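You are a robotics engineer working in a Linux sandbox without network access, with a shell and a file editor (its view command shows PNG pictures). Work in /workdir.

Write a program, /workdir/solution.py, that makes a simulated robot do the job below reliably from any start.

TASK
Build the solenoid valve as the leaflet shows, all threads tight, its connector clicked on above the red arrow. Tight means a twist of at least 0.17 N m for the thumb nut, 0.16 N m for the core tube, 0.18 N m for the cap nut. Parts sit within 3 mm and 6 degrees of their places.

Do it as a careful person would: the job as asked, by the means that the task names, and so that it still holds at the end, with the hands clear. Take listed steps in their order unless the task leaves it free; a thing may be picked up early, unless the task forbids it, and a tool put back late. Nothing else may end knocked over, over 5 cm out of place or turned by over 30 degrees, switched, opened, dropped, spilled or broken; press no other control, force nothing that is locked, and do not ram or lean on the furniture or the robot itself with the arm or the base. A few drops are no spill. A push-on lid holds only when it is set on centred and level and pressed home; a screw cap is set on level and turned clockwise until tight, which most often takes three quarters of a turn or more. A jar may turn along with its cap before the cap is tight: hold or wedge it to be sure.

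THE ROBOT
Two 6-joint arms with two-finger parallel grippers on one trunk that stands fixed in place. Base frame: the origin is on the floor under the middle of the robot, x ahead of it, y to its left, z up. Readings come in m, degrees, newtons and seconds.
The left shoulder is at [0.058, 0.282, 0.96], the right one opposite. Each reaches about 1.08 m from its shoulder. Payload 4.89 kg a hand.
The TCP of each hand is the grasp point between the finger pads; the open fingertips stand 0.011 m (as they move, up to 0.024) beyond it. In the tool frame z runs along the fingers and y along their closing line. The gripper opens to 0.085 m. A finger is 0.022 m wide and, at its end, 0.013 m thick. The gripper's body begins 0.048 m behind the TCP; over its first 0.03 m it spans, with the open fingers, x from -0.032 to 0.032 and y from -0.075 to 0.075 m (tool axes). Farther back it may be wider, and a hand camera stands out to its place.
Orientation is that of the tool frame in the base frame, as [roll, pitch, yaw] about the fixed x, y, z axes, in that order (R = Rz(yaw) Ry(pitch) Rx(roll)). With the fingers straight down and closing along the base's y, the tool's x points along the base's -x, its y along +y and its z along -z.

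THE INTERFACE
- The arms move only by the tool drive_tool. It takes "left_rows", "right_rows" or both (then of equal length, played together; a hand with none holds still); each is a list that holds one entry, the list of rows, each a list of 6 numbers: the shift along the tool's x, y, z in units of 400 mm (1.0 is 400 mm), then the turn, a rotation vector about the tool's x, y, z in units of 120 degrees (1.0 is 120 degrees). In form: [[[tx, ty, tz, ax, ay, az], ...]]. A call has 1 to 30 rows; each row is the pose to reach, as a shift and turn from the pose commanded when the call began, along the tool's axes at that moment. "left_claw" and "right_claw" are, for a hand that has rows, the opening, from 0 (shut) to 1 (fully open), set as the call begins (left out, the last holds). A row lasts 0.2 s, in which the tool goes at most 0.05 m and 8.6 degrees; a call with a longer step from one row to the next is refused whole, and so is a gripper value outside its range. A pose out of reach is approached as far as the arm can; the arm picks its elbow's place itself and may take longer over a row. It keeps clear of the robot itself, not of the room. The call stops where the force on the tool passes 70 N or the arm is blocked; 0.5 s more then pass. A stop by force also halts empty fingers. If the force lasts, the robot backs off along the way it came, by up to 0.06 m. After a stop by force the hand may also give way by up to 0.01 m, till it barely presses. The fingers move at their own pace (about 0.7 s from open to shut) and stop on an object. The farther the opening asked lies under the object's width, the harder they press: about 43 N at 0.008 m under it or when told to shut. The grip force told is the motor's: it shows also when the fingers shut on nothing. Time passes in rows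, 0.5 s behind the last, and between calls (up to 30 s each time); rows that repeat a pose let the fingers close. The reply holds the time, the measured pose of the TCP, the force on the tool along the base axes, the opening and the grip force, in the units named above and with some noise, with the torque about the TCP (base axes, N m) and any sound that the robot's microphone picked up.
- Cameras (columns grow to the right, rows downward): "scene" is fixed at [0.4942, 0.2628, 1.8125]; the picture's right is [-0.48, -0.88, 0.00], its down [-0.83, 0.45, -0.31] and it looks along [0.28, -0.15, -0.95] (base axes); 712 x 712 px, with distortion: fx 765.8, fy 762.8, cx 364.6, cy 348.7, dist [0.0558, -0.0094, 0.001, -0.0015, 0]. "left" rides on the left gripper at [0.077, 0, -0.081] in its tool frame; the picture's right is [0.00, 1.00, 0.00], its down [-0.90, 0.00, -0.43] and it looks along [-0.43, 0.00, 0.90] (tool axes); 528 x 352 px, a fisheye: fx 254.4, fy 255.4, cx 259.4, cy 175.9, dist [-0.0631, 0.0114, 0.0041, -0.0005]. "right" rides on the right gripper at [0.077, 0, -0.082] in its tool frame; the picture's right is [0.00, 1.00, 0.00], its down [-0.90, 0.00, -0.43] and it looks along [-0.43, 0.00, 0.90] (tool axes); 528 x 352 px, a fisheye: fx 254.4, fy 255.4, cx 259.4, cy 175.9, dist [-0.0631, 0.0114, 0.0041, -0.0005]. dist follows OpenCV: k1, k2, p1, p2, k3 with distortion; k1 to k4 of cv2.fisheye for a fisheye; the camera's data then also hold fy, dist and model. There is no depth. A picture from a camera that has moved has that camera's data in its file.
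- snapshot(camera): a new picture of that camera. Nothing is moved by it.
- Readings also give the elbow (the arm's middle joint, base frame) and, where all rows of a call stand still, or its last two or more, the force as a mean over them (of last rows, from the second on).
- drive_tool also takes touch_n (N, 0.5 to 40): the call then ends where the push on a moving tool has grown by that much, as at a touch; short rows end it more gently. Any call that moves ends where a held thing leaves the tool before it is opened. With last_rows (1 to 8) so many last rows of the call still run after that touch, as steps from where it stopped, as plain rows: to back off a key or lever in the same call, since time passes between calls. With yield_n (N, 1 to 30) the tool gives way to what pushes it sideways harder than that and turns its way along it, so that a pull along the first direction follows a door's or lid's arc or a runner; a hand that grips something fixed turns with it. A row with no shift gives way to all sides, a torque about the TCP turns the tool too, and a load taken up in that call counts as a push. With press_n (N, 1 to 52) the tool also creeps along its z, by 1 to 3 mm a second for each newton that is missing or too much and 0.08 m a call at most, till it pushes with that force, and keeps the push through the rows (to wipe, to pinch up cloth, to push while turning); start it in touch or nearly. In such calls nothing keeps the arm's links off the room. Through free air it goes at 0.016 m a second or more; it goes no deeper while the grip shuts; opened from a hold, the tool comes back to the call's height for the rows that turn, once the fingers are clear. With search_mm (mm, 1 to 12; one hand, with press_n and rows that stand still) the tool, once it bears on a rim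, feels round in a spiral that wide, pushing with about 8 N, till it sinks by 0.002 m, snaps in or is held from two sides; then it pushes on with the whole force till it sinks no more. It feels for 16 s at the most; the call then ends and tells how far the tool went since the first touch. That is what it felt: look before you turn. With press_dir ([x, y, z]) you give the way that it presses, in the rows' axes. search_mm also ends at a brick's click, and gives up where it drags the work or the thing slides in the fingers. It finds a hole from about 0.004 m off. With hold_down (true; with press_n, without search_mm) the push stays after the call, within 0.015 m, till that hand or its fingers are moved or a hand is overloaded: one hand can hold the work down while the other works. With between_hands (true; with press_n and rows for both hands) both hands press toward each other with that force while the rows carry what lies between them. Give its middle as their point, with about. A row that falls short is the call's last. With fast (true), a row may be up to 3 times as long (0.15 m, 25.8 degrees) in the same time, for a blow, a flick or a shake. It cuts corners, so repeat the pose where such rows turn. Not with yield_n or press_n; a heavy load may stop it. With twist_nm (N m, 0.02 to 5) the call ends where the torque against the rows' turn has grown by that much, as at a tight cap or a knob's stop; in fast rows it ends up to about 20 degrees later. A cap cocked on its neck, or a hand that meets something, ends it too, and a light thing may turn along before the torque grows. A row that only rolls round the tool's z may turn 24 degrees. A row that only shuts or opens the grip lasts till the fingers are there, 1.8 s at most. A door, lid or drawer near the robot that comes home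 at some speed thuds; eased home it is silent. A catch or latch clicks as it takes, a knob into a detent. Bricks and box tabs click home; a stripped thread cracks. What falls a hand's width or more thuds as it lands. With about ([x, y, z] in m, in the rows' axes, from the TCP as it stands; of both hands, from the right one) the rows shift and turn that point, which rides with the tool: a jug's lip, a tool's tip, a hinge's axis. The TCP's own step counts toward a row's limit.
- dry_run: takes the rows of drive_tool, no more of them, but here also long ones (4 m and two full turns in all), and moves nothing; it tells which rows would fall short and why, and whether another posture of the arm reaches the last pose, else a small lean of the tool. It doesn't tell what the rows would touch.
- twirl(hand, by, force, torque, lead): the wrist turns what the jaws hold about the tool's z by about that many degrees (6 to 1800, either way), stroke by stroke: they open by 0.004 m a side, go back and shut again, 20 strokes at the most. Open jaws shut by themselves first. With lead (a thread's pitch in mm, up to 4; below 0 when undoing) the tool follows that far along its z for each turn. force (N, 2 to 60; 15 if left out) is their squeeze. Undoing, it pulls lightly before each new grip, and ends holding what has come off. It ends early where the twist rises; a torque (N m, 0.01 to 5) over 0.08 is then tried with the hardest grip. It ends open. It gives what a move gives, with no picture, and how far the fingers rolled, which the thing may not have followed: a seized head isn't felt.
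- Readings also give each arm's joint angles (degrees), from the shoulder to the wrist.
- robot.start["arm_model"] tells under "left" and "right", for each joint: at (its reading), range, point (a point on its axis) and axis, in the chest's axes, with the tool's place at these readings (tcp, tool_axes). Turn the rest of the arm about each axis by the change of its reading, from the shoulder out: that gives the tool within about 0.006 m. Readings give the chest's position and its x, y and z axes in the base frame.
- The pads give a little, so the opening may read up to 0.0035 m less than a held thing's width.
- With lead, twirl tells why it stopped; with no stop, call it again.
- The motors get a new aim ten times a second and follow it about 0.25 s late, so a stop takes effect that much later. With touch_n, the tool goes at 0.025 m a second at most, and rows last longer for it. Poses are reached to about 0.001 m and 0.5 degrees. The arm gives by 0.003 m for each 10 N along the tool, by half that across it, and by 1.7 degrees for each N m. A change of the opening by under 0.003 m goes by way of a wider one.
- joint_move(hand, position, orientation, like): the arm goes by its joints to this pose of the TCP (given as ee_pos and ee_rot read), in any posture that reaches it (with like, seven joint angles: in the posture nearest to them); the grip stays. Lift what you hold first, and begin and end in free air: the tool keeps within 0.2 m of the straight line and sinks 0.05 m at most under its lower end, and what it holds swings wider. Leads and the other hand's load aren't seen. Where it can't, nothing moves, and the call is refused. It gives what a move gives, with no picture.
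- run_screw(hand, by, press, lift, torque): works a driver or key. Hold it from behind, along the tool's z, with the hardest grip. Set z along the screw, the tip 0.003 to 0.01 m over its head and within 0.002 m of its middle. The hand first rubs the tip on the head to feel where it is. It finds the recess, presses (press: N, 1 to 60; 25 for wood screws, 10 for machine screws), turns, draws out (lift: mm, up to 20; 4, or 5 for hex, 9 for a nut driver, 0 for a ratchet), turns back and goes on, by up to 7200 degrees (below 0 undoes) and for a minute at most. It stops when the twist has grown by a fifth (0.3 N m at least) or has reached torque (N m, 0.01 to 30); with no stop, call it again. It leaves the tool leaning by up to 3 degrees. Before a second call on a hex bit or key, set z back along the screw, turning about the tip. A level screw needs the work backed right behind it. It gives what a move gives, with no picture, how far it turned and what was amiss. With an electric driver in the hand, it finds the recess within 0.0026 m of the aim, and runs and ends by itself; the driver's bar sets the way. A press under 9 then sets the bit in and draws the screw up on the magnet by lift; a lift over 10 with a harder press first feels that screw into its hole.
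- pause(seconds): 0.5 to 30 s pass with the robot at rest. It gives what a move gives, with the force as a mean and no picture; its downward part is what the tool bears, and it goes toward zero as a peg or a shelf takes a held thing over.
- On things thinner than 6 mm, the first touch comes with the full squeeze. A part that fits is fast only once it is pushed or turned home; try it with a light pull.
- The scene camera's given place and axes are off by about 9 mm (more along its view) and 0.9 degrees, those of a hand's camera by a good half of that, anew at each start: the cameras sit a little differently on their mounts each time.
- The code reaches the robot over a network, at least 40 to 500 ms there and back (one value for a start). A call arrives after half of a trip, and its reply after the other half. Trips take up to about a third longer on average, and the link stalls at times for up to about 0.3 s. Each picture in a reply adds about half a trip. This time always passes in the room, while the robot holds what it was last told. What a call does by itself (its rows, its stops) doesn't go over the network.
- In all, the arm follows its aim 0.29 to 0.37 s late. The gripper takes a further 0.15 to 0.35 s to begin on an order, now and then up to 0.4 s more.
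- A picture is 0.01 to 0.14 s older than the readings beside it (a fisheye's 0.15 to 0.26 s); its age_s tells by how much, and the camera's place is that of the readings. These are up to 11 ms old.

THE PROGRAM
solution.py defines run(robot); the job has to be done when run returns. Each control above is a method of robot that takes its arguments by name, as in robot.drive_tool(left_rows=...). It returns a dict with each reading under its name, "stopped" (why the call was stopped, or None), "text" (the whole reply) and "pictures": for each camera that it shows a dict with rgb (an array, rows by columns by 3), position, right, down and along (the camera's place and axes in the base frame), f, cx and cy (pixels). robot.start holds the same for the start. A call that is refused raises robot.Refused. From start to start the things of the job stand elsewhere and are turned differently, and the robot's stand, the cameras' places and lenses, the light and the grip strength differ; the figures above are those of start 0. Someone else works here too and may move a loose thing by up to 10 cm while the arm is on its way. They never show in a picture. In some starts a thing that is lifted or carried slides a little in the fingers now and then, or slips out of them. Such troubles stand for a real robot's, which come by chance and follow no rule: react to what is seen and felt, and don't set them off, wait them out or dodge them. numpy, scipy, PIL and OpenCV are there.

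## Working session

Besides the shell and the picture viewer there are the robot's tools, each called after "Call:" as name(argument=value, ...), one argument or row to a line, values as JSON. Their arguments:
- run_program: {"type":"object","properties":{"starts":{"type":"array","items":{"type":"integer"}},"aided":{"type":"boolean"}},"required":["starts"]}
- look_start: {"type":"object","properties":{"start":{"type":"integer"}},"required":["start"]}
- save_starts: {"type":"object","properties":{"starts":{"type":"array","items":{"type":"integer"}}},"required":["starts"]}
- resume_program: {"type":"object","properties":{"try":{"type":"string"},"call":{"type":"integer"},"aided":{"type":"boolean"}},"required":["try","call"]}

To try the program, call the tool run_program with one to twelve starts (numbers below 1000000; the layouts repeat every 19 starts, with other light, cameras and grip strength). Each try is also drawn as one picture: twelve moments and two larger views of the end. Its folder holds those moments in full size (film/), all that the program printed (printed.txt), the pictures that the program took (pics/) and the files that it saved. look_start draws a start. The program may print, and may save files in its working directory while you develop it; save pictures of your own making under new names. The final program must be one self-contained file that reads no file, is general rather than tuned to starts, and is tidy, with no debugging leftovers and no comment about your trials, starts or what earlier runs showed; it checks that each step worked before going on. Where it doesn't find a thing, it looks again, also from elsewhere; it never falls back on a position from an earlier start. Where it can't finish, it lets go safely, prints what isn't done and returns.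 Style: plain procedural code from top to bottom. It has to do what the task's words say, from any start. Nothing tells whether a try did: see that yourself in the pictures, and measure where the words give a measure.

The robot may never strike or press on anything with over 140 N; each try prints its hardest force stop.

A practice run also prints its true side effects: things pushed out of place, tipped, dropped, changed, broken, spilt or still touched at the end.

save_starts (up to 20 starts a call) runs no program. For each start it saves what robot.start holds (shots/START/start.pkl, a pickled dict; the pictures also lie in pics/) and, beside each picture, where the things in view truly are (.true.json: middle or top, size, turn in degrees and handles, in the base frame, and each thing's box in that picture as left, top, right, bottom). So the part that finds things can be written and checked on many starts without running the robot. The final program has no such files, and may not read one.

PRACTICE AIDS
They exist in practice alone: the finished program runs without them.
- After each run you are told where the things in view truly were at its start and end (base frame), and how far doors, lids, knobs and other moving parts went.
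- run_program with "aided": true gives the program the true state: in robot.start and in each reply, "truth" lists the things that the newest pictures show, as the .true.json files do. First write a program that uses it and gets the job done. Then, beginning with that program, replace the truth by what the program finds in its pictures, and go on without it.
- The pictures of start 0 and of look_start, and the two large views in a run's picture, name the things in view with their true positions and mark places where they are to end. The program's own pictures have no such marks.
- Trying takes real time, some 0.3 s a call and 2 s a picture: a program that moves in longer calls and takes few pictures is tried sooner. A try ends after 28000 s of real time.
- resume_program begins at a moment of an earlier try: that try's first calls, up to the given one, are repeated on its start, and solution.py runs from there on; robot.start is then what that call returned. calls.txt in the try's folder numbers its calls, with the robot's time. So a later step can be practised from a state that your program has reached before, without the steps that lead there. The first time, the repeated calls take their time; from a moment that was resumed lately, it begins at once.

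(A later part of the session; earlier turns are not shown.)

```bash
cd /workdir; wc -l src/*.py; cat src/a_head.py
```

```text
  201 src/a_head.py
  172 src/b_vision.py
  219 src/c_motion.py
  302 src/d_survey.py
  177 src/e_hold.py
  278 src/f_build.py
 1349 total
"""Builds the solenoid valve of the leaflet. Lengths are in mm, angles in degrees."""
import math
from collections import namedtuple
from functools import lru_cache
from types import SimpleNamespace

import cv2
import numpy as np
from scipy.spatial.transform import Rotation

HANDS = ('left', 'right')
S = SimpleNamespace()   # the robot, its newest readings and all that has been found out


# ---------------------------------------------------------------- frames and shapes

def frame(shift=(0, 0, 0), turn=(0, 0, 0)):
    T = np.eye(4)
    T[:3, :3] = cv2.Rodrigues(np.radians(np.asarray(turn, float)))[0]
    T[:3, 3] = shift
    return T


def inv(T):
    return np.linalg.inv(T)


def apply(T, points):
    return points @ T[:3, :3].T + T[:3, 3]


def wrap(angle, period=360):
    return (angle + period / 2) % period - period / 2


def norm(v):
    return np.linalg.norm(v, axis=-1)


def yaw_of(T):
    return math.degrees(math.atan2(T[1, 0], T[0, 0]))


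def tilt_of(T):
    return math.degrees(math.acos(np.clip(T[2, 2], -1, 1)))


def apart(a, b):
    return math.dist(a[:2], b[:2])


def heading(yaw):
    return np.array([math.cos(math.radians(yaw)), math.sin(math.radians(yaw)), 0])


def box(half_x, half_y, corner, z0, z1, x=0, y=0):
    """A shape is a tuple of such upright prisms; the last number tells solid from hollow."""
    return x, y, half_x, half_y, corner, z0, z1, 1


def rod(radius, z0, z1, x=0):
    return box(radius, radius, radius, z0, z1, x)


def bore(radius, z0, z1, x=0):
    return x, 0, radius, radius, radius, z0 - 0.01, z1 + 0.01, -1


def inside(shape, P, skin=0.15):
    found = np.zeros(P.shape[:-1], bool)
    for x, y, hx, hy, corner, z0, z1, sign in shape:
        off = np.hypot(np.maximum(abs(P[..., 0] - x) - hx + corner, 0),
                       np.maximum(abs(P[..., 1] - y) - hy + corner, 0)) - corner
        hit = (off < -sign * skin) & (P[..., 2] > z0 + sign * skin) & (P[..., 2] < z1 - sign * skin)
        found = found | hit if sign > 0 else found & ~hit
    return found


@lru_cache(None)
def outline(prism, step):
    """Evenly spaced points round a prism's cross-section, and the tangents there."""
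    x, y, hx, hy, corner = prism[:5]
    angle = (np.arange(257) + 0.5) * np.pi / 128
    normal = np.c_[np.cos(angle), np.sin(angle)]
    path = (x, y) + np.sign(normal) * (hx - corner, hy - corner) + corner * normal
    run = np.r_[0, np.cumsum(norm(np.diff(path, axis=0)))]
    at = np.linspace(0, run[-1], 4 * max(3, round(run[-1] / step / 4)), endpoint=False)
    points, ahead = (np.c_[np.interp(s, run, path[:, 0]), np.interp(s, run, path[:, 1])] for s in (at, at + 0.05))
    return points, (ahead - points) / norm(ahead - points)[:, None]


def seen_edges(shape, eye, step):
    """Points and tangents of the rims and side contours that an eye can see (shape's frame)."""
    points, tangents = [], []
    for prism in shape:
        rim, along = outline(prism, step)
        for z in prism[5:7]:
            points.append(np.c_[rim, np.full(len(rim), z)])
            tangents.append(np.c_[along, np.zeros(len(rim))])
        if prism[7] > 0:
            fine = outline(prism, 0.5)[0]
            ray, middle = fine - eye[:2], prism[:2] - eye[:2]
            side = np.arctan2(middle[0] * ray[:, 1] - middle[1] * ray[:, 0], ray @ middle)
            heights = np.arange(prism[5] + step / 2, prism[6], step)
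            for i in (side.argmin(), side.argmax()):
                points.append(np.c_[np.tile(fine[i], (len(heights), 1)), heights])
                tangents.append(np.tile((0, 0, 1.0), (len(heights), 1)))
    points, tangents = np.vstack(points), np.vstack(tangents)
    ray = (eye - points) / norm(eye - points)[:, None]
    keep = inside(shape, points, -0.2) & (norm(np.cross(ray, tangents)) > 0.3) & ~hidden(shape, points, eye)
    return points[keep], tangents[keep]


def hidden(shape, points, eye):
    ray = (eye - points) / norm(eye - points)[:, None]
    return inside(shape, points[:, None] + np.r_[0, np.geomspace(0.6, 90, 28)][:, None] * ray[:, None]).any(1)


@lru_cache(None)
def cloud(shape, step):
    """Points all over the outside of a shape."""
    points = []
    for prism in (p for p in shape if p[7] > 0):
        rim = outline(prism, step)[0]
        for z in np.linspace(prism[5], prism[6], math.ceil((prism[6] - prism[5]) / step) + 1):
            points.append(np.c_[rim, np.full(len(rim), z)])
        for share in np.arange(0, 1, step / max(prism[2:4])):
            ring = prism[:2] + share * (outline(prism, step / max(share, 0.01))[0] - prism[:2])
            points += [np.c_[ring, np.full(len(ring), z)] for z in prism[5:7]]
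    return np.vstack(points)


def tip_reach(gap):
    """How far the fingertips stand beyond the TCP."""
    return math.sqrt(57.15 ** 2 - (gap / 2 - 5.85) ** 2) - 32.85


def hand_shape(gap):
    """Fingers, knuckles, links, palm, body, wrist and camera in the tool frame."""
    half, tip = round(gap) / 2, tip_reach(round(gap))
    jaws = [prism for side in (-1, 1) for prism in (box(11.5, 7, 1, tip - 40, tip, 0, side * (half + 6.5)),
                                                    box(14, 10, 1, tip - 45, tip - 24, 0, side * (half + 16)),
                                                    box(20, 17, 1, -70, tip - 38, 0, side * (half + 16)))]
    return (*jaws, box(22, 40, 5, -60, -48), box(33, 64 + half / 4, 20, -100, -48), rod(46, -300, -62),
            box(35, 24, 5, -125, -60, 67))


# ---------------------------------------------------------------- the parts

STUD = 48.4     # the studs' distance from the valve's axis
PLUG = 36.4     # the plug's distance from the coil's axis, on the side of the red arrow (-y)

SHAPES = {
    'valve body': (box(85, 48, 0.5, 0, 7.5), box(60.2, 28.1, 4, 7.5, 39.8), bore(20.2, 34.2, 39.8),
                   bore(10, 16.5, 34.2), rod(3, 39.8, 59.3, STUD), rod(3, 39.8, 59.3, -STUD)),
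    'strainer': (rod(8.3, 0, 15), rod(9.1, 15, 16.8), bore(6.5, 1, 16.8)),
    'diaphragm': (rod(18.9, 0.3, 3), rod(13, 3, 5), rod(5.8, 5, 16.6)),
    'large spring': (rod(8.4, 0, 16.5), bore(7, 0, 16.5)),
    'bonnet': (box(60.1, 28, 4, 0, 7.5), rod(17.6, 7.5, 21.2), rod(10.5, 21.2, 29.5), bore(8, 22, 29.5),
               bore(3.75, 0, 7.5, STUD), bore(3.75, 0, 7.5, -STUD)),
    'thumb nut': (rod(12.1, 10.1, 22), rod(6.4, 0, 10.1), bore(3.4, 0, 22)),
    'plunger': (rod(6.8, 0, 31.8), rod(3.4, 31.8, 38.5)),
    'small spring': (rod(5.9, 0, 14.5), bore(4.7, 0, 14.5)),
    'core tube': (rod(9.4, 12.1, 60.7), rod(16.5, 0, 12.1), rod(3.3, 60.7, 73.7)),
    'coil': (box(22, 22, 6, 0, 41.9), box(13.7, 13.4, 1, 0, 11.4, 0, -35.4),
             box(7, 4.7, 1, 11.4, 18.8, 0, -PLUG), bore(10.2, 0, 41.9)),
    'coil ring': (rod(16, 0, 8.4), bore(10.5, 0, 8.4)),
    'cap nut': (rod(13.6, 0, 11.4), rod(9, 11.4, 14.8), bore(3.4, 0, 10)),
    'connector': (box(12.7, 10.85, 1.5, 0, 29.7), box(5.3, 5.5, 1, 14.5, 21.5, 0, -16.3), rod(3.7, 29.7, 29.9)),
}
# How much redder, bluer and brighter than the mat each part looks (logarithms).
COLOURS = {'valve body': (0.18, -0.27, -0.2), 'strainer': (0.08, -0.03, -0.17), 'diaphragm': (0.21, -0.31, -0.46),
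           'large spring': (0.05, -0.02, -0.25), 'bonnet': (0.23, -0.42, -0.04), 'thumb nut': (0.08, -0.03, 0),
           'plunger': (0.02, 0.02, -0.67), 'small spring': (0.06, -0.02, -0.22), 'core tube': (0.12, -0.17, -0.12),
           'coil': (0.09, -0.02, -0.79), 'coil ring': (-0.16, 0.38, -0.44), 'cap nut': (0.21, -0.39, -0.02),
           'connector': (0.09, -0.06, -0.23)}
EITHER_WAY_UP = ('large spring', 'small spring', 'coil ring')

# How an upright part is held: which of its prisms, and how far up it the fingertips end.
GRIPS = {'valve body': (1, 13), 'strainer': (0, 10.5), 'diaphragm': (2, 8), 'large spring': (0, 3.5),
         'bonnet': (1, 9.5), 'thumb nut': (0, 10), 'plunger': (0, 11), 'small spring': (0, 2), 'core tube': (0, 25),
         'coil': (0, 15), 'coil ring': (0, 1.8), 'cap nut': (0, 2), 'connector': (0, 12)}

# The leaflet's steps. Heights are those of the part's foot over the bench: where it enters, where it stops while
# it is held, and where it ends. For a thread, tips is the fingertips' height while turning.
Step = namedtuple('Step', 'name mouth stop seat x y tips', defaults=(0, 0, None))
STEPS = (Step('strainer', 34.2, 29.3, 16.3),
         Step('diaphragm', 39.8, 34, 34),
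         Step('large spring', 50.8, 39.2, 39.2),
         Step('bonnet', 59.5, 39.9, 39.9),
         Step('thumb nut', 59.5, 54.2, 47.6, x=STUD, tips=63.5),
         Step('thumb nut', 59.5, 54.2, 47.6, x=-STUD, tips=63.5),
         Step('plunger', 69.5, 61.9, 61.9),
         Step('small spring', 100.5, 93.7, 93.7),
         Step('core tube', 108.3, 66.1, 62, tips=90),
         Step('coil', 122.7, 74.6, 74.6),
         Step('coil ring', 122.7, 116.8, 116.8),
         Step('cap nut', 135.7, 132.4, 125.8, tips=129),
         Step('connector', 93.5, 92, 86.6, y=-PLUG))
PITCH = 1.0     # of all threads
TIGHT = 0.26    # N m, well over what each thread needs
```

```bash
cd /workdir; cat src/b_vision.py
```

```text
# ---------------------------------------------------------------- pictures

def make_view(hand, picture, tool_pose, gap):
    """A picture with its camera, a map of its edges' directions (as doubled angles), and where it shows bare mat."""
    given = np.eye(4)
    u, _, v = np.linalg.svd(np.array([picture['right'], picture['down'], picture['along']]).T)
    given[:3, :3], given[:3, 3] = u @ v, np.asarray(picture['position']) * 1000
    rgb = picture['rgb'].astype(np.float32)
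    level = np.sqrt(cv2.GaussianBlur(rgb, (0, 0), 0.6) + 10)
    gx, gy = cv2.Scharr(level, -1, 1, 0) / 16, cv2.Scharr(level, -1, 0, 1) / 16
    energy = (gx * gx + gy * gy).sum(2)
    field = np.dstack([(gx * gx - gy * gy).sum(2), (2 * gx * gy).sum(2)]) / (energy + 0.35)[..., None]
    view = SimpleNamespace(hand=hand, given=given, rgb=rgb, field=field, tool=tool_pose, gap=gap,
                           focal=np.array([picture['f'], picture['fy']]), dist=np.asarray(picture['dist']),
                           centre=np.array([picture['cx'], picture['cy']]))
    view.fingers = grown(silhouette(view, hand_shape(gap)[:-3], tool_pose), 3)
    view.mat = bare_mat(view, energy)
    view.patches = cv2.connectedComponents(np.uint8((view.mat == 0) & (view.fingers == 0)))[1]
    view.blurred = lru_cache(4)(lambda blur: cv2.GaussianBlur(field, (0, 0), blur))
    return view


def grown(image, radius):
    return cv2.dilate(image, cv2.getStructuringElement(cv2.MORPH_ELLIPSE, (2 * radius + 1,) * 2))


def tint(rgb):
    """How red and how blue a colour is, whatever its brightness."""
    level = np.log(rgb + 12)
    return level[..., ::2] - level[..., 1:2]


def bare_mat(view, energy):
    """The wide, smooth stretches of the picture that have the mat's colour."""
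    rough = cv2.GaussianBlur(energy, (0, 0), 0.8)
    colour = cv2.GaussianBlur(view.rgb, (0, 0), 1.2)
    tints = tint(colour)
    bench = np.stack(np.meshgrid(np.arange(620, 1100, 8), np.arange(S.wall + 70, 560, 8), [S.table]), -1).reshape(-1, 3)
    uv, sighted = in_sight(view, bench[norm(bench - camera(view)[:3, 3]).argsort()])
    likely = tuple(np.int32(uv[sighted][:900]).T[::-1])
    plain = (rough < 0.18 + 3 * np.median(rough[likely])) & (colour[..., 1] > 25)
    plain &= norm(tints - np.median(tints[likely][plain[likely]], 0)) < 0.13
    _, patches, stats, _ = cv2.connectedComponentsWithStats(1 - grown(np.uint8(~plain), 1), connectivity=4)
    return grown(np.uint8((stats[patches, 4] > 2500) & (patches > 0)), 2)


def silhouette(view, shape, pose):
    mask = np.zeros(view.rgb.shape[:2], np.uint8)
    to_camera = inv(camera(view)) @ pose
    for prism in (p for p in shape if p[7] > 0):
        rim = outline(prism, 3)[0]
        ends = np.vstack([np.c_[rim, np.full(len(rim), z)] for z in prism[5:7]])
        corners = np.int32(pixels(view, apply(to_camera, ends)) * 16)
        cv2.fillConvexPoly(mask, cv2.convexHull(corners), 1, shift=4)
    return mask


def camera(view):
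    return view.given @ S.mount[view.hand]


def pixels(view, Q):
    """Fisheye projection of points given in the camera's frame."""
    k = view.dist
    r = np.hypot(Q[..., 0], Q[..., 1]) + 1e-9
    angle = np.arctan2(r, Q[..., 2])
    a2 = angle * angle
    scale = angle * (1 + a2 * (k[0] + a2 * (k[1] + a2 * (k[2] + a2 * k[3])))) / r
    return Q[..., :2] * scale[..., None] * view.focal + view.centre


def sample(image, uv, how=cv2.INTER_LINEAR):
    return cv2.remap(image, uv.astype(np.float32), None, how)


def in_sight(view, points):
    """The pixels of base-frame points, and which of them lie in the picture and not behind the fingers."""
    Q = apply(inv(camera(view)), points)
    uv = pixels(view, Q)
    framed = ((uv > 4) & (uv < np.array(view.rgb.shape[1::-1]) - 5)).all(-1) & (Q[..., 2] > 0.52 * norm(Q))
    column, row = np.moveaxis(np.int32(uv + 0.5) * framed[..., None], -1, 0)
    local = apply(inv(view.tool), points)
    between = (abs(local[..., 1]) < view.gap / 2 - 1) & (norm(local) < 60)
    return uv, framed & (between | (view.fingers[row, column] == 0))


def model_edges(view, shape, pose, step, cover=()):
    """The edges of a posed shape in a view: points, pixels, pixel normals, and the pixels' change with the points."""
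    eye = camera(view)
    points, tangents = seen_edges(shape, apply(inv(pose), eye[:3, 3]), step)
    points, tangents = apply(pose, points), tangents @ pose[:3, :3].T
    uv, keep = in_sight(view, points)
    for other, other_pose in cover:
        keep &= ~hidden(other, apply(inv(other_pose), points), apply(inv(other_pose), eye[:3, 3]))
    points, tangents, uv = points[keep], tangents[keep], uv[keep]
    slope = (pixels(view, apply(inv(eye), points[:, None] + 0.01 * np.eye(3))) - uv[:, None]) / 0.01
    along = np.einsum('ni,nij->nj', tangents, slope)
    return points, uv, np.c_[-along[:, 1], along[:, 0]] / norm(along)[:, None], slope


def edge_support(view, uv, normals, field=None):
    """For each point: near 1 where the picture has an edge with that normal, near 0 on plain or rough ground."""
    found = sample(view.field if field is None else field, uv)
    return found[..., 0] * (normals[:, 0] ** 2 - normals[:, 1] ** 2) + found[..., 1] * 2 * normals.prod(1)


def edge_offsets(view, uv, normals, window):
    """How far along its normal the edge near each point lies, in pixels, and how sure that is."""
    s = np.arange(-2.5 * window - 1, 2.5 * window + 1.01, 0.25)
    profile = sample(view.rgb, uv[:, None] + s[:, None] * normals[:, None], cv2.INTER_CUBIC)
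    rise = norm(profile[:, 4:] - profile[:, :-4]) / np.sqrt(profile.mean(2).clip(0)[:, 2:-2] + 10)
    weight = rise ** 3 * np.exp(-0.5 * (s[2:-2] / window) ** 2) + 1e-9
    weight /= weight.sum(1)[:, None]
    peak = (weight * rise).sum(1)
    return weight @ s[2:-2], peak ** 2 / (peak ** 2 + 1.5 ** 2)


def support(views, shape, pose, cover=()):
    """The share of a posed shape's edges that the views bear out."""
    found = [edge_support(view, uv[None], normals)[0] for view in views
             for _, uv, normals, _ in [model_edges(view, shape, pose, 1.5, cover)] if len(uv)]
    return float(np.concatenate(found).mean()) if found else 0.0


def slide(views, shape, pose, reach, step=1.0, cover=()):
    """The best level shift of a pose, searched on a grid; gives the pose and its support."""
    ticks = np.arange(-reach, reach + 0.1, step)
    shifts = np.stack(np.meshgrid(ticks, ticks), -1).reshape(-1, 2)
    total, count = np.zeros(len(shifts)), 1e-6
    for view in views:
        _, uv, normals, slope = model_edges(view, shape, pose, max(2.0, shape[0][2] / 10), cover)
        if len(uv):
            field = view.blurred(math.ceil(2 * step * np.abs(slope[:, :2]).max()) / 4)
            total += edge_support(view, uv + np.tensordot(shifts, slope[:, :2], (1, 1)), normals, field).sum(1)
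            count += len(uv)
    best = total.argmax()
    return frame((*shifts[best], 0)) @ pose, total[best] / count


def fit(views, shape, pose, give, windows=(2, 1.5, 1, 1, 0.7, 0.7), cover=(), mount_give=(0,) * 6):
    """Draws a pose onto the pictured edges. give: how far it may go along and about x, y, z (base axes).
    With mount_give the camera's seat on the hand is fitted too."""
    stiffness = 0.5 / (np.r_[give, mount_give] + 1e-6) ** 2
    gone = np.zeros(12)
    for window in windows:
        rows, offsets, weights = [], [], []
        for view in views:
            points, uv, normals, slope = model_edges(view, shape, pose, 1.0 + shape[0][2] / 60, cover)
            if len(uv):
                pull = np.einsum('nij,nj->ni', slope, normals)
                eye = camera(view)
                on_camera = pull @ eye[:3, :3]
                rows.append(np.c_[pull, np.radians(np.cross(points - pose[:3, 3], pull)),
                                  -on_camera, -np.radians(np.cross(apply(inv(eye), points), on_camera))])
                offset, sure = edge_offsets(view, uv, normals, window)
                offsets.append(offset)
                weights.append(sure)
        if not rows:
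            break
        J, offset, sure = np.vstack(rows), np.concatenate(offsets), np.concatenate(weights)
        change = np.zeros(12)
        for _ in range(3):
            weight = sure / (1 + ((offset - J @ change) / (0.6 * window)) ** 2)
            change = np.linalg.solve(J.T @ (J * weight[:, None]) + np.diag(stiffness),
                                     J.T @ (weight * offset) - stiffness * gone)
        gone += change
        pose = frame(pose[:3, 3] + change[:3], change[3:6]) @ frame(-pose[:3, 3]) @ pose
        if any(mount_give):
            S.mount[views[0].hand] = S.mount[views[0].hand] @ frame(change[6:9], change[9:])
    return pose
```

```bash
cd /workdir; cat src/c_motion.py
```

```text
# ---------------------------------------------------------------- moving a hand

class Trouble(Exception):
    """A step did not go as meant."""


def tool(hand):
    pose = frame(np.array(S.last[hand + '_ee_pos']) * 1000)
    pose[:3, :3] = Rotation.from_euler('xyz', S.last[hand + '_ee_rot'], degrees=True).as_matrix()
    return pose


def gap(hand):
    return S.last[hand + '_finger_gap'] * 1000


def force(hand):
    return np.array(S.last.get(hand + '_mean force') or S.last[hand + '_contact_force'])


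def tool_at(stance):
    """A stance is x, y, z, yaw and lean. With yaw 0 the camera is on the robot's side and lean tips the fingers ahead."""
    return frame(stance[:3], (0, 0, stance[3])) @ frame(turn=(0, 180 - stance[4], 0))


def stance_of(hand):
    pose, joints = tool(hand), S.last[hand + '_joint angles']
    wound = (joints[6] - joints[0]) * (1 if hand == 'left' else -1)
    yaw = wound + wrap(math.degrees(math.atan2(-pose[0, 1], pose[1, 1])) - wound)
    return np.r_[pose[:3, 3], yaw, math.degrees(math.atan2(-pose[2, 0], -pose[2, 2]))]


def drive(hand, steps, opening=None, **stops):
    """Plays poses given relative to the tool; tells why the call stopped early, if it did."""
    rows = [[*(T[:3, 3] / 400), *(Rotation.from_matrix(T[:3, :3]).as_rotvec(degrees=True) / 120)] for T in steps]
    order = {hand + '_rows': [np.round(rows, 7).tolist()]}
    if opening is not None:
        order[hand + '_claw'] = float(np.clip(opening / 85, 0, 1))
    S.last = S.robot.drive_tool(**order, **stops)
    return S.last['stopped']


def follow(hand, stances, opening=None, **stops):
    """Plays stances, one a row."""
    for first in range(0, len(stances), 28):
        back = inv(tool(hand))
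        stopped = drive(hand, [back @ tool_at(stance) for stance in stances[first:first + 28]], opening, **stops)
        if stopped:
            raise Trouble(f'the {hand} hand was stopped: {stopped}')
    if norm(tool(hand)[:3, 3] - stances[-1][:3]) > 6:
        raise Trouble(f'the {hand} hand fell short of its aim')


def shift(hand, way, pace=40, **stops):
    """Shifts the tool along the base axes without turning it."""
    way = tool(hand)[:3, :3].T @ way
    count = int(np.clip(math.ceil(norm(way) / pace), 1, 29))
    return drive(hand, [frame(way * min(k + 1, count) / count) for k in range(count + 1)], **stops)


def set_fingers(hand, opening):
    drive(hand, [np.eye(4)] * 3, opening)


def centre(hand, point, goal, within):
    """Nudges the tool till a point of it stands over the goal. Single moves scatter, so the readings decide."""
    for attempt in range(10):
        pose = tool(hand)
        miss = np.r_[goal[:2] - apply(pose, point)[:2], 0]
        if norm(miss) < within * (1 + attempt / 10):
            return
        way, hop = pose[:3, :3].T @ miss * (1 if norm(miss) > 1.2 else 0.6), pose[2, :3] * 2.5
        drive(hand, [frame(way + hop), frame(way), frame(way)])


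def look(hand):
    picture = S.robot.snapshot(camera=hand)['pictures'][hand]
    return make_view(hand, picture, tool(hand), gap(hand))


# ---------------------------------------------------------------- reach and room

CELL = 2
GROUND = np.stack(np.meshgrid(np.arange(300, 1400, CELL), np.arange(-900, 900, CELL), [0], indexing='ij'), -1)[:, :, 0]
MARGINS = (2, 4, 8, 12, 20)
SIDE = {'left': 1, 'right': -1}


def cells(points):
    index = np.rint((points[..., :2] - GROUND[0, 0, :2]) / CELL).astype(int)
    return index[..., 0].clip(0, GROUND.shape[0] - 1), index[..., 1].clip(0, GROUND.shape[1] - 1)


def heights(without=()):
    """A map of how high things stand on the bench."""
    tops = S.clutter.copy()
    for thing in S.things:
        if not any(thing is other for other in without):
            points = apply(thing.pose, cloud(shape_of(thing), 1.5))
            np.maximum.at(tops, cells(points), points[:, 2] - S.table)
    return tops


def terrain(without=()):
    """That map, widened by each of the margins."""
    tops = heights(without)
    return {margin: grown(tops, margin // CELL) for margin in MARGINS}


def bearing(hand, place):
    return math.degrees(math.atan2(*(place[:2] - S.shoulder[hand][:2])[::-1]))


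def wrist_joints(hand, stance, spare=0):
    """Places along the forearm and wrist at a stance, or None if the arm can't take it with so many mm to spare."""
    axis = tool_at(stance)[:3, 2]
    wrist = stance[:3] - 242 * axis
    ray = wrist - S.shoulder[hand]
    pan = bearing(hand, wrist) + SIDE[hand] * math.degrees(math.asin(min(1, 133 / norm(ray[:2]))))
    across = heading(pan + 90)
    out = np.cross(axis, across)
    knuckle = wrist - 100 * out / norm(out)
    arm = knuckle + SIDE[hand] * 133 * across - S.shoulder[hand]
    forearm = S.shoulder[hand] + np.outer((1, 0.87, 0.74), arm)
    if not 260 < norm(arm) < 814 - spare or abs(stance[3] - pan) > 164 or \
            min(forearm[0, 1] - 78 - spare, wrist[1] - 105, stance[1] - 110) < S.wall:
        return None
    return np.vstack([forearm, wrist, knuckle, knuckle - 25 * out, (knuckle + forearm[0]) / 2])


def bulk(hand, stance, opening, load=None):
    """Points on the arm, the hand and what it holds, with their heights over the bench. None if out of reach."""
    joints = wrist_joints(hand, stance)
    if joints is None:
        return None
    pose = tool_at(stance)
    points = [apply(pose, cloud(hand_shape(opening), 7)), *(joints[:, None] + cloud((rod(42, -46, 0),), 14))]
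    if load:
        points.append(apply(pose @ load.in_tool, cloud(shape_of(load), 5)))
    return np.vstack(points) - (0, 0, S.table)


def room(hand, stance, opening, maps, load=None):
    """The widest margin that the hand keeps from all things at a stance; 0 if it doesn't fit or reach."""
    points = bulk(hand, stance, opening, load)
    if points is None:
        return 0
    at = cells(points)
    return max([margin for margin in MARGINS if (maps[margin][at] - points[:, 2]).max() < 0.5 or
                not maps[margin][at].any()], default=0)


def route(hand, goal, opening, maps, load=None):
    """Stances that lead over all things to just above the goal, no higher than needed. None if there is no way."""
    start, best = stance_of(hand), (np.inf, None)
    lift = 13 if load else 18
    for pull in (0, 130):
        corners = np.array([start] + [s - np.r_[pull * heading(bearing(hand, s)), 0, 0] for s in (start, goal)] + [goal])
        way = resampled(corners * (1, 1, 0, 1, 1), 12, 6)
        way[:, 2] = np.linspace(start[2], goal[2], len(way))
        floors = np.full((3, len(way)), np.inf)
        for i, stance in enumerate(way):
            points = bulk(hand, np.r_[stance[:2], min(stance[2], S.table + 130), stance[3:]], opening, load)
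            if points is not None:
                at = cells(points)
                floors[:, i] = [(maps[margin][at] - points[:, 2]).max() for margin in (12, 8, 4)]
        floors += np.minimum(way[:, 2], S.table + 130) + lift
        for tightness, floor in enumerate(floors):
            floor = np.maximum(floor, np.r_[start[2], np.zeros(len(way) - 2), goal[2]] if load else way[:, 2])
            floor = np.minimum(np.maximum.accumulate(floor), np.maximum.accumulate(floor[::-1])[::-1])
            floor = (floor - 14 * abs(np.arange(len(way)) - np.arange(len(way))[:, None])).max(1)
            path = np.c_[way[:, :2], floor, way[:, 3:]]
            cost = floor.max() + floor[-1] + 60 * tightness + pull
            if cost < best[0] and all(wrist_joints(hand, stance) is not None for stance in path):
                best = cost, path
        if best[1] is not None and best[0] < 2 * max(start[2], goal[2]) + 230:
            break
    return best[1]


def resampled(corners, pace, turn):
    run = np.diff(corners, axis=0)
    rows = np.r_[0, np.cumsum(np.maximum(norm(run[:, :3]) / pace, norm(run[:, 3:]) / turn) + 1e-9)]
    at = np.linspace(0, rows[-1], math.ceil(rows[-1]) + 1)
    return np.array([np.interp(at, rows, column) for column in corners.T]).T


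def travel(hand, goal, opening=85, without=()):
    """Takes a hand over all things to a stance, or to as little above it as is clear of them."""
    other = HANDS[hand == 'left']
    if apart(tool(other)[:3, 3], parking(other)) > 30 and apart(goal, parking(hand)) > 30:
        travel(other, parking(other))
    load = S.held[hand]
    opening = gap(hand) if load else opening
    path = route(hand, goal, max(opening, gap(hand)), terrain([load, *without]), load)
    if path is None:
        raise Trouble(f'no free way for the {hand} hand')
    pace = 16 if load else 36
    rows = np.vstack([resampled(np.array([stance_of(hand), path[0]]), pace, 7), resampled(path, pace, 7.6), path[-1]])
    if load:
        follow(hand, rows[1:])
        check_grip(hand)
    else:
        if abs(opening - gap(hand)) > 3 and path[0, 2] > stance_of(hand)[2] + 3:
            shift(hand, (0, 0, path[0, 2] - stance_of(hand)[2]))
            rows = np.vstack([resampled(path, pace, 7.6), path[-1]])
        follow(hand, np.vstack([rows[1:], rows[-1]]), opening)


def parking(hand):
    return np.array([430, 380 * SIDE[hand], S.table + 240, 0, 0])


def check_grip(hand):
    if gap(hand) < S.held[hand].width - 3:
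        name, S.held[hand] = S.held[hand].name, None
        raise Trouble(f'the {name} is not in the fingers')
```

```bash
cd /workdir; cat src/d_survey.py
```

```text
# ---------------------------------------------------------------- finding the things

def new_thing(name, pose, extra=()):
    return SimpleNamespace(name=name, pose=pose, extra=extra)


def shape_of(thing):
    """A thing's shape; the valve's grows with what is built on it."""
    return SHAPES[thing.name] + thing.extra


def middle_of(thing):
    return apply(thing.pose, cloud(SHAPES[thing.name], 3)).mean(0)


def is_round(prism):
    return prism[2] == prism[4]


@lru_cache(None)
def rest_poses(name):
    """The ways in which a part can lie on the bench, upright first."""
    points, poses = cloud(SHAPES[name], 1.0), [np.eye(4)]
    for spin in (0,) if is_round(SHAPES[name][0]) else (0, 90, 180, 270):
        profile = apply(frame(turn=(0, 0, spin)), points)[:, ::2]
        hull = cv2.convexHull(np.float32(profile))[:, 0]
        for a, b in zip(hull, np.roll(hull, -1, 0)):
            tilt = math.degrees(math.atan2(*(b - a)[::-1]))
            stable = norm(b - a) > 6 and 0.05 < (profile.mean(0) - a) @ (b - a) / norm(b - a) ** 2 < 0.95
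            if stable and (20 < tilt < 175 or abs(tilt) > 175 and spin == 0 and name not in EITHER_WAY_UP):
                turned = frame(turn=(0, tilt, 0)) @ frame(turn=(0, 0, spin))
                lying = apply(turned, points)
                poses.append(frame(-np.r_[lying.mean(0)[:2], lying[:, 2].min()]) @ turned)
    return poses


def ground_cover(views, things):
    """For each cell of the bench: whether it is seen past these things, and whether it is seen to be bare."""
    bare, seen, ground = 0, 0, np.float32(GROUND + (0, 0, S.table + 3))
    for view in views:
        uv, sighted = in_sight(view, ground)
        ray = camera(view)[:3, 3] - ground
        behind = sum((silhouette(view, shape_of(thing), thing.pose) for thing in things), np.zeros_like(view.mat))
        weight = sighted * (ray[..., 2] / norm(ray)) ** 3 * (sample(grown(behind, 3), uv, cv2.INTER_NEAREST) == 0)
        bare, seen = bare + weight * sample(view.mat, uv, cv2.INTER_NEAREST), seen + weight
    return seen > 0.06, (seen > 0.06) & (bare > 0.25 * seen)


def lumps(seen, bare):
    """The middles and radii of the covered patches of the bench, leaving out its edges and the like."""
    covered = np.uint8(seen & ~bare & (abs(GROUND[..., 0] - 850) < 290) & (GROUND[..., 1] > S.wall + 72) & (GROUND[..., 1] < 660))
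    lines = sum(cv2.morphologyEx(covered, cv2.MORPH_OPEN, np.ones(size)) for size in ((1, 141), (141, 1)))
    depth = cv2.distanceTransform(np.uint8(covered > lines), cv2.DIST_L2, 5) * CELL
    peaks, found = (depth == grown(depth, 4)) & (depth > 3.9), []
    for radius, place in sorted(zip(depth[peaks], GROUND[peaks].tolist()), reverse=True):
        if all(apart(place, other) > 1.3 * wide + 4 for other, wide in found):
            found.append((place, radius))
    return [(np.array(place) + (0, 0, S.table), radius) for place, radius in found]


def nearest(views, place, count):
    """The views that show a place best."""
    corners = place + np.array([(12, 0, 0), (-12, 0, 0), (0, 12, 0), (0, -12, 0), (0, 0, 25)])
    clear = [view for view in views if in_sight(view, corners)[1].all()]
    return sorted(clear, key=lambda view: norm(camera(view)[:3, 3] - place))[:count]


def colour_of(view, mask):
    """How much redder, bluer and brighter than the mat round it a part of a picture is."""
    x, y, width, height = cv2.boundingRect(mask)
    crop = np.s_[max(y - 20, 0):y + height + 20, max(x - 20, 0):x + width + 20]
    core, mat, rgb = cv2.erode(mask[crop], np.ones((3, 3))) > 0, view.mat[crop] > 0, view.rgb[crop]
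    if not (core.any() and mat.any()):
        return np.zeros(3)
    red, green, blue = np.log((rgb[core].mean(0) + 12) / (np.median(rgb[mat], 0) + 12))
    return np.array([red - green, blue - green, green])


def colour_fit(name, colour):
    odd = (colour - COLOURS[name]) / (np.array((0.08, 0.08, 0.35)) + 0.3 * np.abs(COLOURS[name]))
    return math.exp(-0.25 * odd @ odd)


def could_be(views, place, names):
    """Those parts that the patch at a place may be, going by its size and colour where it shows smallest."""
    found = []
    for view in views:
        column, row = np.int32(in_sight(view, place + (0, 0, 4))[0] + 0.5)
        if view.patches[row, column]:
            mask = np.uint8(view.patches == view.patches[row, column])
            found.append((math.sqrt(mask.sum()) * norm(camera(view)[:3, 3] - place) / view.focal[0], colour_of(view, mask)))
    size, colour = min(found, key=lambda f: f[0], default=(0, 0))
    spans = {name: np.sort(np.ptp(cloud(SHAPES[name], 3), axis=0)) for name in names}
    return [name for name, span in spans.items() if colour_fit(name, colour) > 0.25 and
            0.55 * math.sqrt(span[0] * span[1]) < size < 1.5 * math.sqrt(span[1] * span[2]) + 12]


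def likeness(views, name, shape, pose):
    """How well a posed part explains the views: by its edges, by filling its patch of the picture, and by colour."""
    fills, colours = [], []
    for view in views:
        mask = np.uint8(silhouette(view, shape, pose) > view.fingers)
        labels = view.patches[mask > 0]
        if labels.any():
            y, x = np.nonzero(np.isin(view.patches, labels[labels > 0]) > grown(mask, 3))
            left, top, width, height = cv2.boundingRect(mask)
            beyond = (abs(x - left - width / 2) < width / 2 + 20) & (abs(y - top - height / 2) < height / 2 + 20)
            fills.append((labels > 0).sum() / (len(labels) + beyond.sum()))
            colours.append(colour_of(view, mask))
    if not fills:
        return 0.0
    return support(views, shape, pose) * np.mean(sorted(fills)[len(views) // 3:] or 0) * colour_fit(name, np.mean(colours, 0))


def match(views, name, place, rests, reach):
    """The best likeness and pose of a part near a place, lying in one of these ways."""
    shape, best = SHAPES[name] + (S.valve.extra if name == 'valve body' else ()), (0, None)
    for rest in rests:
        turns = not is_round(shape[0]) or 5 < tilt_of(rest) < 175
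        step = 6 if shape[0][2] > 50 else 15
        starts = [frame(place, (0, 0, yaw)) @ rest for yaw in range(0, 360 if turns else 1, step)]
        found = [slide(views[:2 if turns else None], shape, start, reach, max(1.5, reach / 12)) for start in starts]
        for pose, _ in sorted(found, key=lambda f: -f[1])[:3]:
            if likeness(views, name, shape, pose) > 0.02:
                pose = fit(views, shape, slide(views, shape, pose, 4)[0], (3, 3, 0, 0, 0, 8 * turns), (3, 2, 1.5, 1))
                best = max(best, (likeness(views, name, shape, pose), pose), key=lambda b: b[0])
    return best


def recognise(views, things, wanted, upright, least):
    """Adds to the things those wanted parts that a patch on the bench resembles enough, the likeliest first."""
    offers = []
    for place, radius in lumps(*ground_cover(views, things)):
        chosen = nearest(views, place, 4)
        for name in set(wanted) if chosen else ():
            wide, long = (max(pick(prism[2:4]) for prism in SHAPES[name]) for pick in (min, max))
            if (wide - 6 if upright else min(wide / 2, 4)) < radius < wide + 14 and \
                    not any(name == other and apart(place, there) < 15 for other, there in S.ruled_out):
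                rests = rest_poses(name)[:1 if upright else None]
                offers.append((*match(chosen, name, place, rests, long - wide + 14), name))
    for score, pose, name in sorted(offers, key=lambda offer: -offer[0]):
        if score > least and name in wanted:
            thing = new_thing(name, pose, S.valve.extra if name == 'valve body' else ())
            if all(apart(middle_of(thing), middle_of(other)) > 18 for other in things):
                wanted.remove(name)
                things.append(thing)
                note('seen', name, round(score, 2), pose[:3, 3], round(yaw_of(pose)), round(tilt_of(pose)))


def clutter_of(seen, bare, things):
    """How high to take all else on the bench to be: like the leaflet, it rises behind its front edge."""
    unknown, behind_mat = ~bare, np.maximum.accumulate(bare, 0)
    for thing in things:
        unknown &= seen | (norm(GROUND[..., :2] - middle_of(thing)[:2]) > shape_of(thing)[0][2] * 1.2 + 45)
    unknown = cv2.morphologyEx(np.uint8(unknown & behind_mat), cv2.MORPH_OPEN, np.ones((4, 4))) > 0
    rows = np.arange(len(GROUND))[:, None]
    depth = (rows - np.maximum.accumulate(np.where(unknown, 0, rows), 0)) * CELL
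    return np.float32(unknown * np.minimum(15 + 1.9 * depth, np.where(GROUND[..., 0] > 850, 280, 45)))


def sweep(hand, number):
    """Pictures of a hand's half of the bench; each sweep looks from other places."""
    side, aside, height = SIDE[hand], (0, 70, -50)[number % 3], S.table + (160, 140, 180)[number % 3]
    end = 520 if hand == 'left' else -S.wall - 200
    plan = [(660, y, 90) for y in np.linspace(end, 30, 4)] + [(850, y, -90) for y in np.linspace(100, end - 40, 3)]
    return [view_from(hand, (x, side * (y + aside), height, side * (yaw - aside / 2), 0)) for x, y, yaw in plan]


def view_from(hand, stance):
    """A picture from a stance, or from as near to it as the arm gets freely."""
    stance, maps = np.array(stance, float), terrain()
    for _ in range(20):
        raised = stance + (0, 0, 40, 0, 0)
        if wrist_joints(hand, raised, 4) is not None and room(hand, raised, 85, maps) >= 12:
            break
        way = (480, 270 * SIDE[hand]) - stance[:2]
        stance[:3] += (*12 * way / norm(way), 6)
    travel(hand, stance)
    return look(hand)


def find_wall():
    """A wall stands just beyond the bench's right end, which shows as a long straight edge."""
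    ys, borne, count = np.arange(-850, -450, 1.5), 0, 8
    lines = np.stack(np.meshgrid(np.arange(630, 1000, 5.0), ys, [S.table]), -1)[:, :, 0]
    for x, height in ((740, 230), (780, 150), (680, 190)):
        view = view_from('right', (x, -320, S.table + height, 0, 0))
        uv, sighted = in_sight(view, lines)
        along = np.gradient(uv, axis=1)
        double = 2 * np.arctan2(along[..., 0], -along[..., 1])
        borne += ((sample(view.field, uv) * np.dstack([np.cos(double), np.sin(double)])).sum(2) * sighted).sum(1)
        count += sighted.sum(1)
        score = borne / count
        end = ys[score.argmax()]
        note('wall', end, score.max(), score[abs(ys - end) > 12].max())
        if score.max() > 0.1 + 1.3 * score[abs(ys - end) > 12].max():
            S.wall = end - 55
            return
    raise Trouble('the end of the bench is not to be seen')


def survey(needed):
    """Finds the valve and all parts that are still to be built, and maps what else stands on the bench."""
    if not S.sweeps:
        find_wall()
    for _ in range(3):
        views = [view for hand in HANDS for view in sweep(hand, S.sweeps)]
        S.sweeps += 1
        things, wanted = [], [step.name for step in STEPS[S.done:]]
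        for hand in HANDS if not S.calibrated else ():
            recognise([view for view in views if view.hand == hand], things, ['valve body'] * (not things), True, 0.3)
        if not S.calibrated and things:
            S.valve, S.things = things[0], things
            S.clutter = np.maximum(clutter_of(*ground_cover(views, things), things), 80)
            calibrate()
        things = []
        recognise(views, things, ['valve body'], True, 0.3)
        if not things:
            continue
        S.valve, S.sighted = things[0], {}
        recognise(views, things, wanted, True, 0.45)
        recognise(views, things, wanted, not S.disturbed, 0.16)
        S.things, S.clutter = things, clutter_of(*ground_cover(views, things), things)
        S.area = S.area or cv2.boundingRect(np.float32([thing.pose[:2, 3] for thing in things]))
        S.disturbed = S.disturbed or bool(wanted)
        if needed not in wanted:
            return face_arrow(views)
    raise Trouble(f'the {needed} or the valve body is not to be seen')


def face_arrow(views):
    """Turns the valve's pose so that the red arrow is on its -y side."""
    patch = np.array([(x, y, 7.5) for x in np.arange(-12, 12.1, 1) for y in np.arange(-47, -29, 1)])
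    reds = []
    for pose in (S.valve.pose, S.valve.pose @ frame(turn=(0, 0, 180))):
        count = 0
        for view in nearest(views, pose[:3, 3], 8):
            uv, sighted = in_sight(view, apply(pose, patch))
            tints = tint(sample(view.rgb, uv[None])[0])
            count += (sighted & (tints[:, 0] > 0.55) & (tints[:, 0] + tints[:, 1] > 0.35)).sum()
        reds.append((count, pose))
    note('arrow', reds[0][0], reds[1][0])
    (less, _), (more, pose) = sorted(reds, key=lambda red: red[0])
    if more < 3 * less + 15:
        raise Trouble('the red arrow is not to be seen')
    S.valve.pose = pose


def views_of_valve(hand, plan):
    """Pictures from stances given as distance ahead and aside, height, yaw and lean, as the arm faces the valve."""
    place = S.valve.pose[:3, 3]
    facing = bearing(hand, place) + 9 * SIDE[hand]
    return [view_from(hand, (*(place + ahead * heading(facing) + aside * heading(facing + 90) + (0, 0, height)),
                             facing + yaw, lean)) for ahead, aside, height, yaw, lean in plan]


def seat_camera(views, pose):
    """Fits a hand camera's seat and the valve body's pose to views of the body; gives that pose."""
    shape, hand, mount_give, tries = SHAPES['valve body'], views[0].hand, (4, 4, 4, 0.5, 0.5, 0.5), []
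    for seat in [(x, y, 0) for x in (-7, 0, 7) for y in (-7, 0, 7)]:
        S.mount[hand] = frame(seat)
        tried = slide(views[1::2], shape, pose, 20, 2)[0]
        tried = fit(views[1::2], shape, tried, (9, 9, 0, 0, 0, 3), (6, 4, 3, 2), mount_give=mount_give)
        tries.append((support(views[1::2], shape, tried), S.mount[hand], tried))
    _, S.mount[hand], pose = max(tries, key=lambda t: t[0])
    pose = fit(views, shape, pose, (9, 9, 0, 0, 0, 3), (4, 3, 2, 1.5), mount_give=mount_give)
    return fit(views, shape, pose, (3, 3, 1, 0, 0, 1), (2, 1.5, 1, 1, 0.7, 0.7, 0.7), mount_give=mount_give)


def calibrate():
    """Finds from pictures of the valve body how each camera really sits on its hand, and where the arrow is."""
    for hand in HANDS:
        views = views_of_valve(hand, ((-30, 0, 110, 0, 35), (0, -60, 110, -20, 0), (0, 0, 100, -45, 0),
                                      (0, 0, 100, -135, 0), (-60, 0, 150, -155, 0), (0, 60, 110, 20, 0),
                                      (0, 0, 100, 45, 0), (0, 0, 100, 135, 0)))
        pose = seat_camera(views, frame((0, 0, S.table - S.valve.pose[2, 3])) @ S.valve.pose)
        scores = [support([view], SHAPES['valve body'], pose) for view in views]
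        note('calibrated', hand, pose[:3, 3], yaw_of(pose), S.mount[hand][:3, 3], np.array(scores))
        if min(scores) < max(0.35, 0.7 * np.median(scores)):
            S.mount[hand] = np.eye(4)
            raise Trouble('the pictures of the valve body disagree')
        S.valve.pose, S.level[hand], S.views[hand] = pose, pose[2, 3], views
    face_arrow(S.views['left'] + S.views['right'])
    S.calibrated = True


def sight_valve(hand):
    """The valve's pose as this arm's own readings have it."""
    if hand not in S.sighted:
        shape, pose = shape_of(S.valve), S.valve.pose.copy()
        pose[2, 3] = S.level[hand]
        views = S.views.pop(hand, None)
        if not views or support(views, shape, slide(views, shape, pose, 2)[0]) < 0.5:
            views = views_of_valve(hand, [(0, 0, 100, yaw, 0) for yaw in (-135, -45, 45, 135)])
        pose = fit(views, shape, slide(views, shape, pose, 12, 1.5)[0], (3, 3, 0, 0, 0, 4), (4, 3, 2, 1.5, 1, 0.7, 0.7))
        note('sighted', hand, pose[:3, 3], yaw_of(pose), support(views, shape, pose))
        if support(views, shape, pose) < 0.4:
            raise Trouble('the valve is not where it was')
        S.valve.pose = S.sighted[hand] = pose
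    return S.sighted[hand]
```

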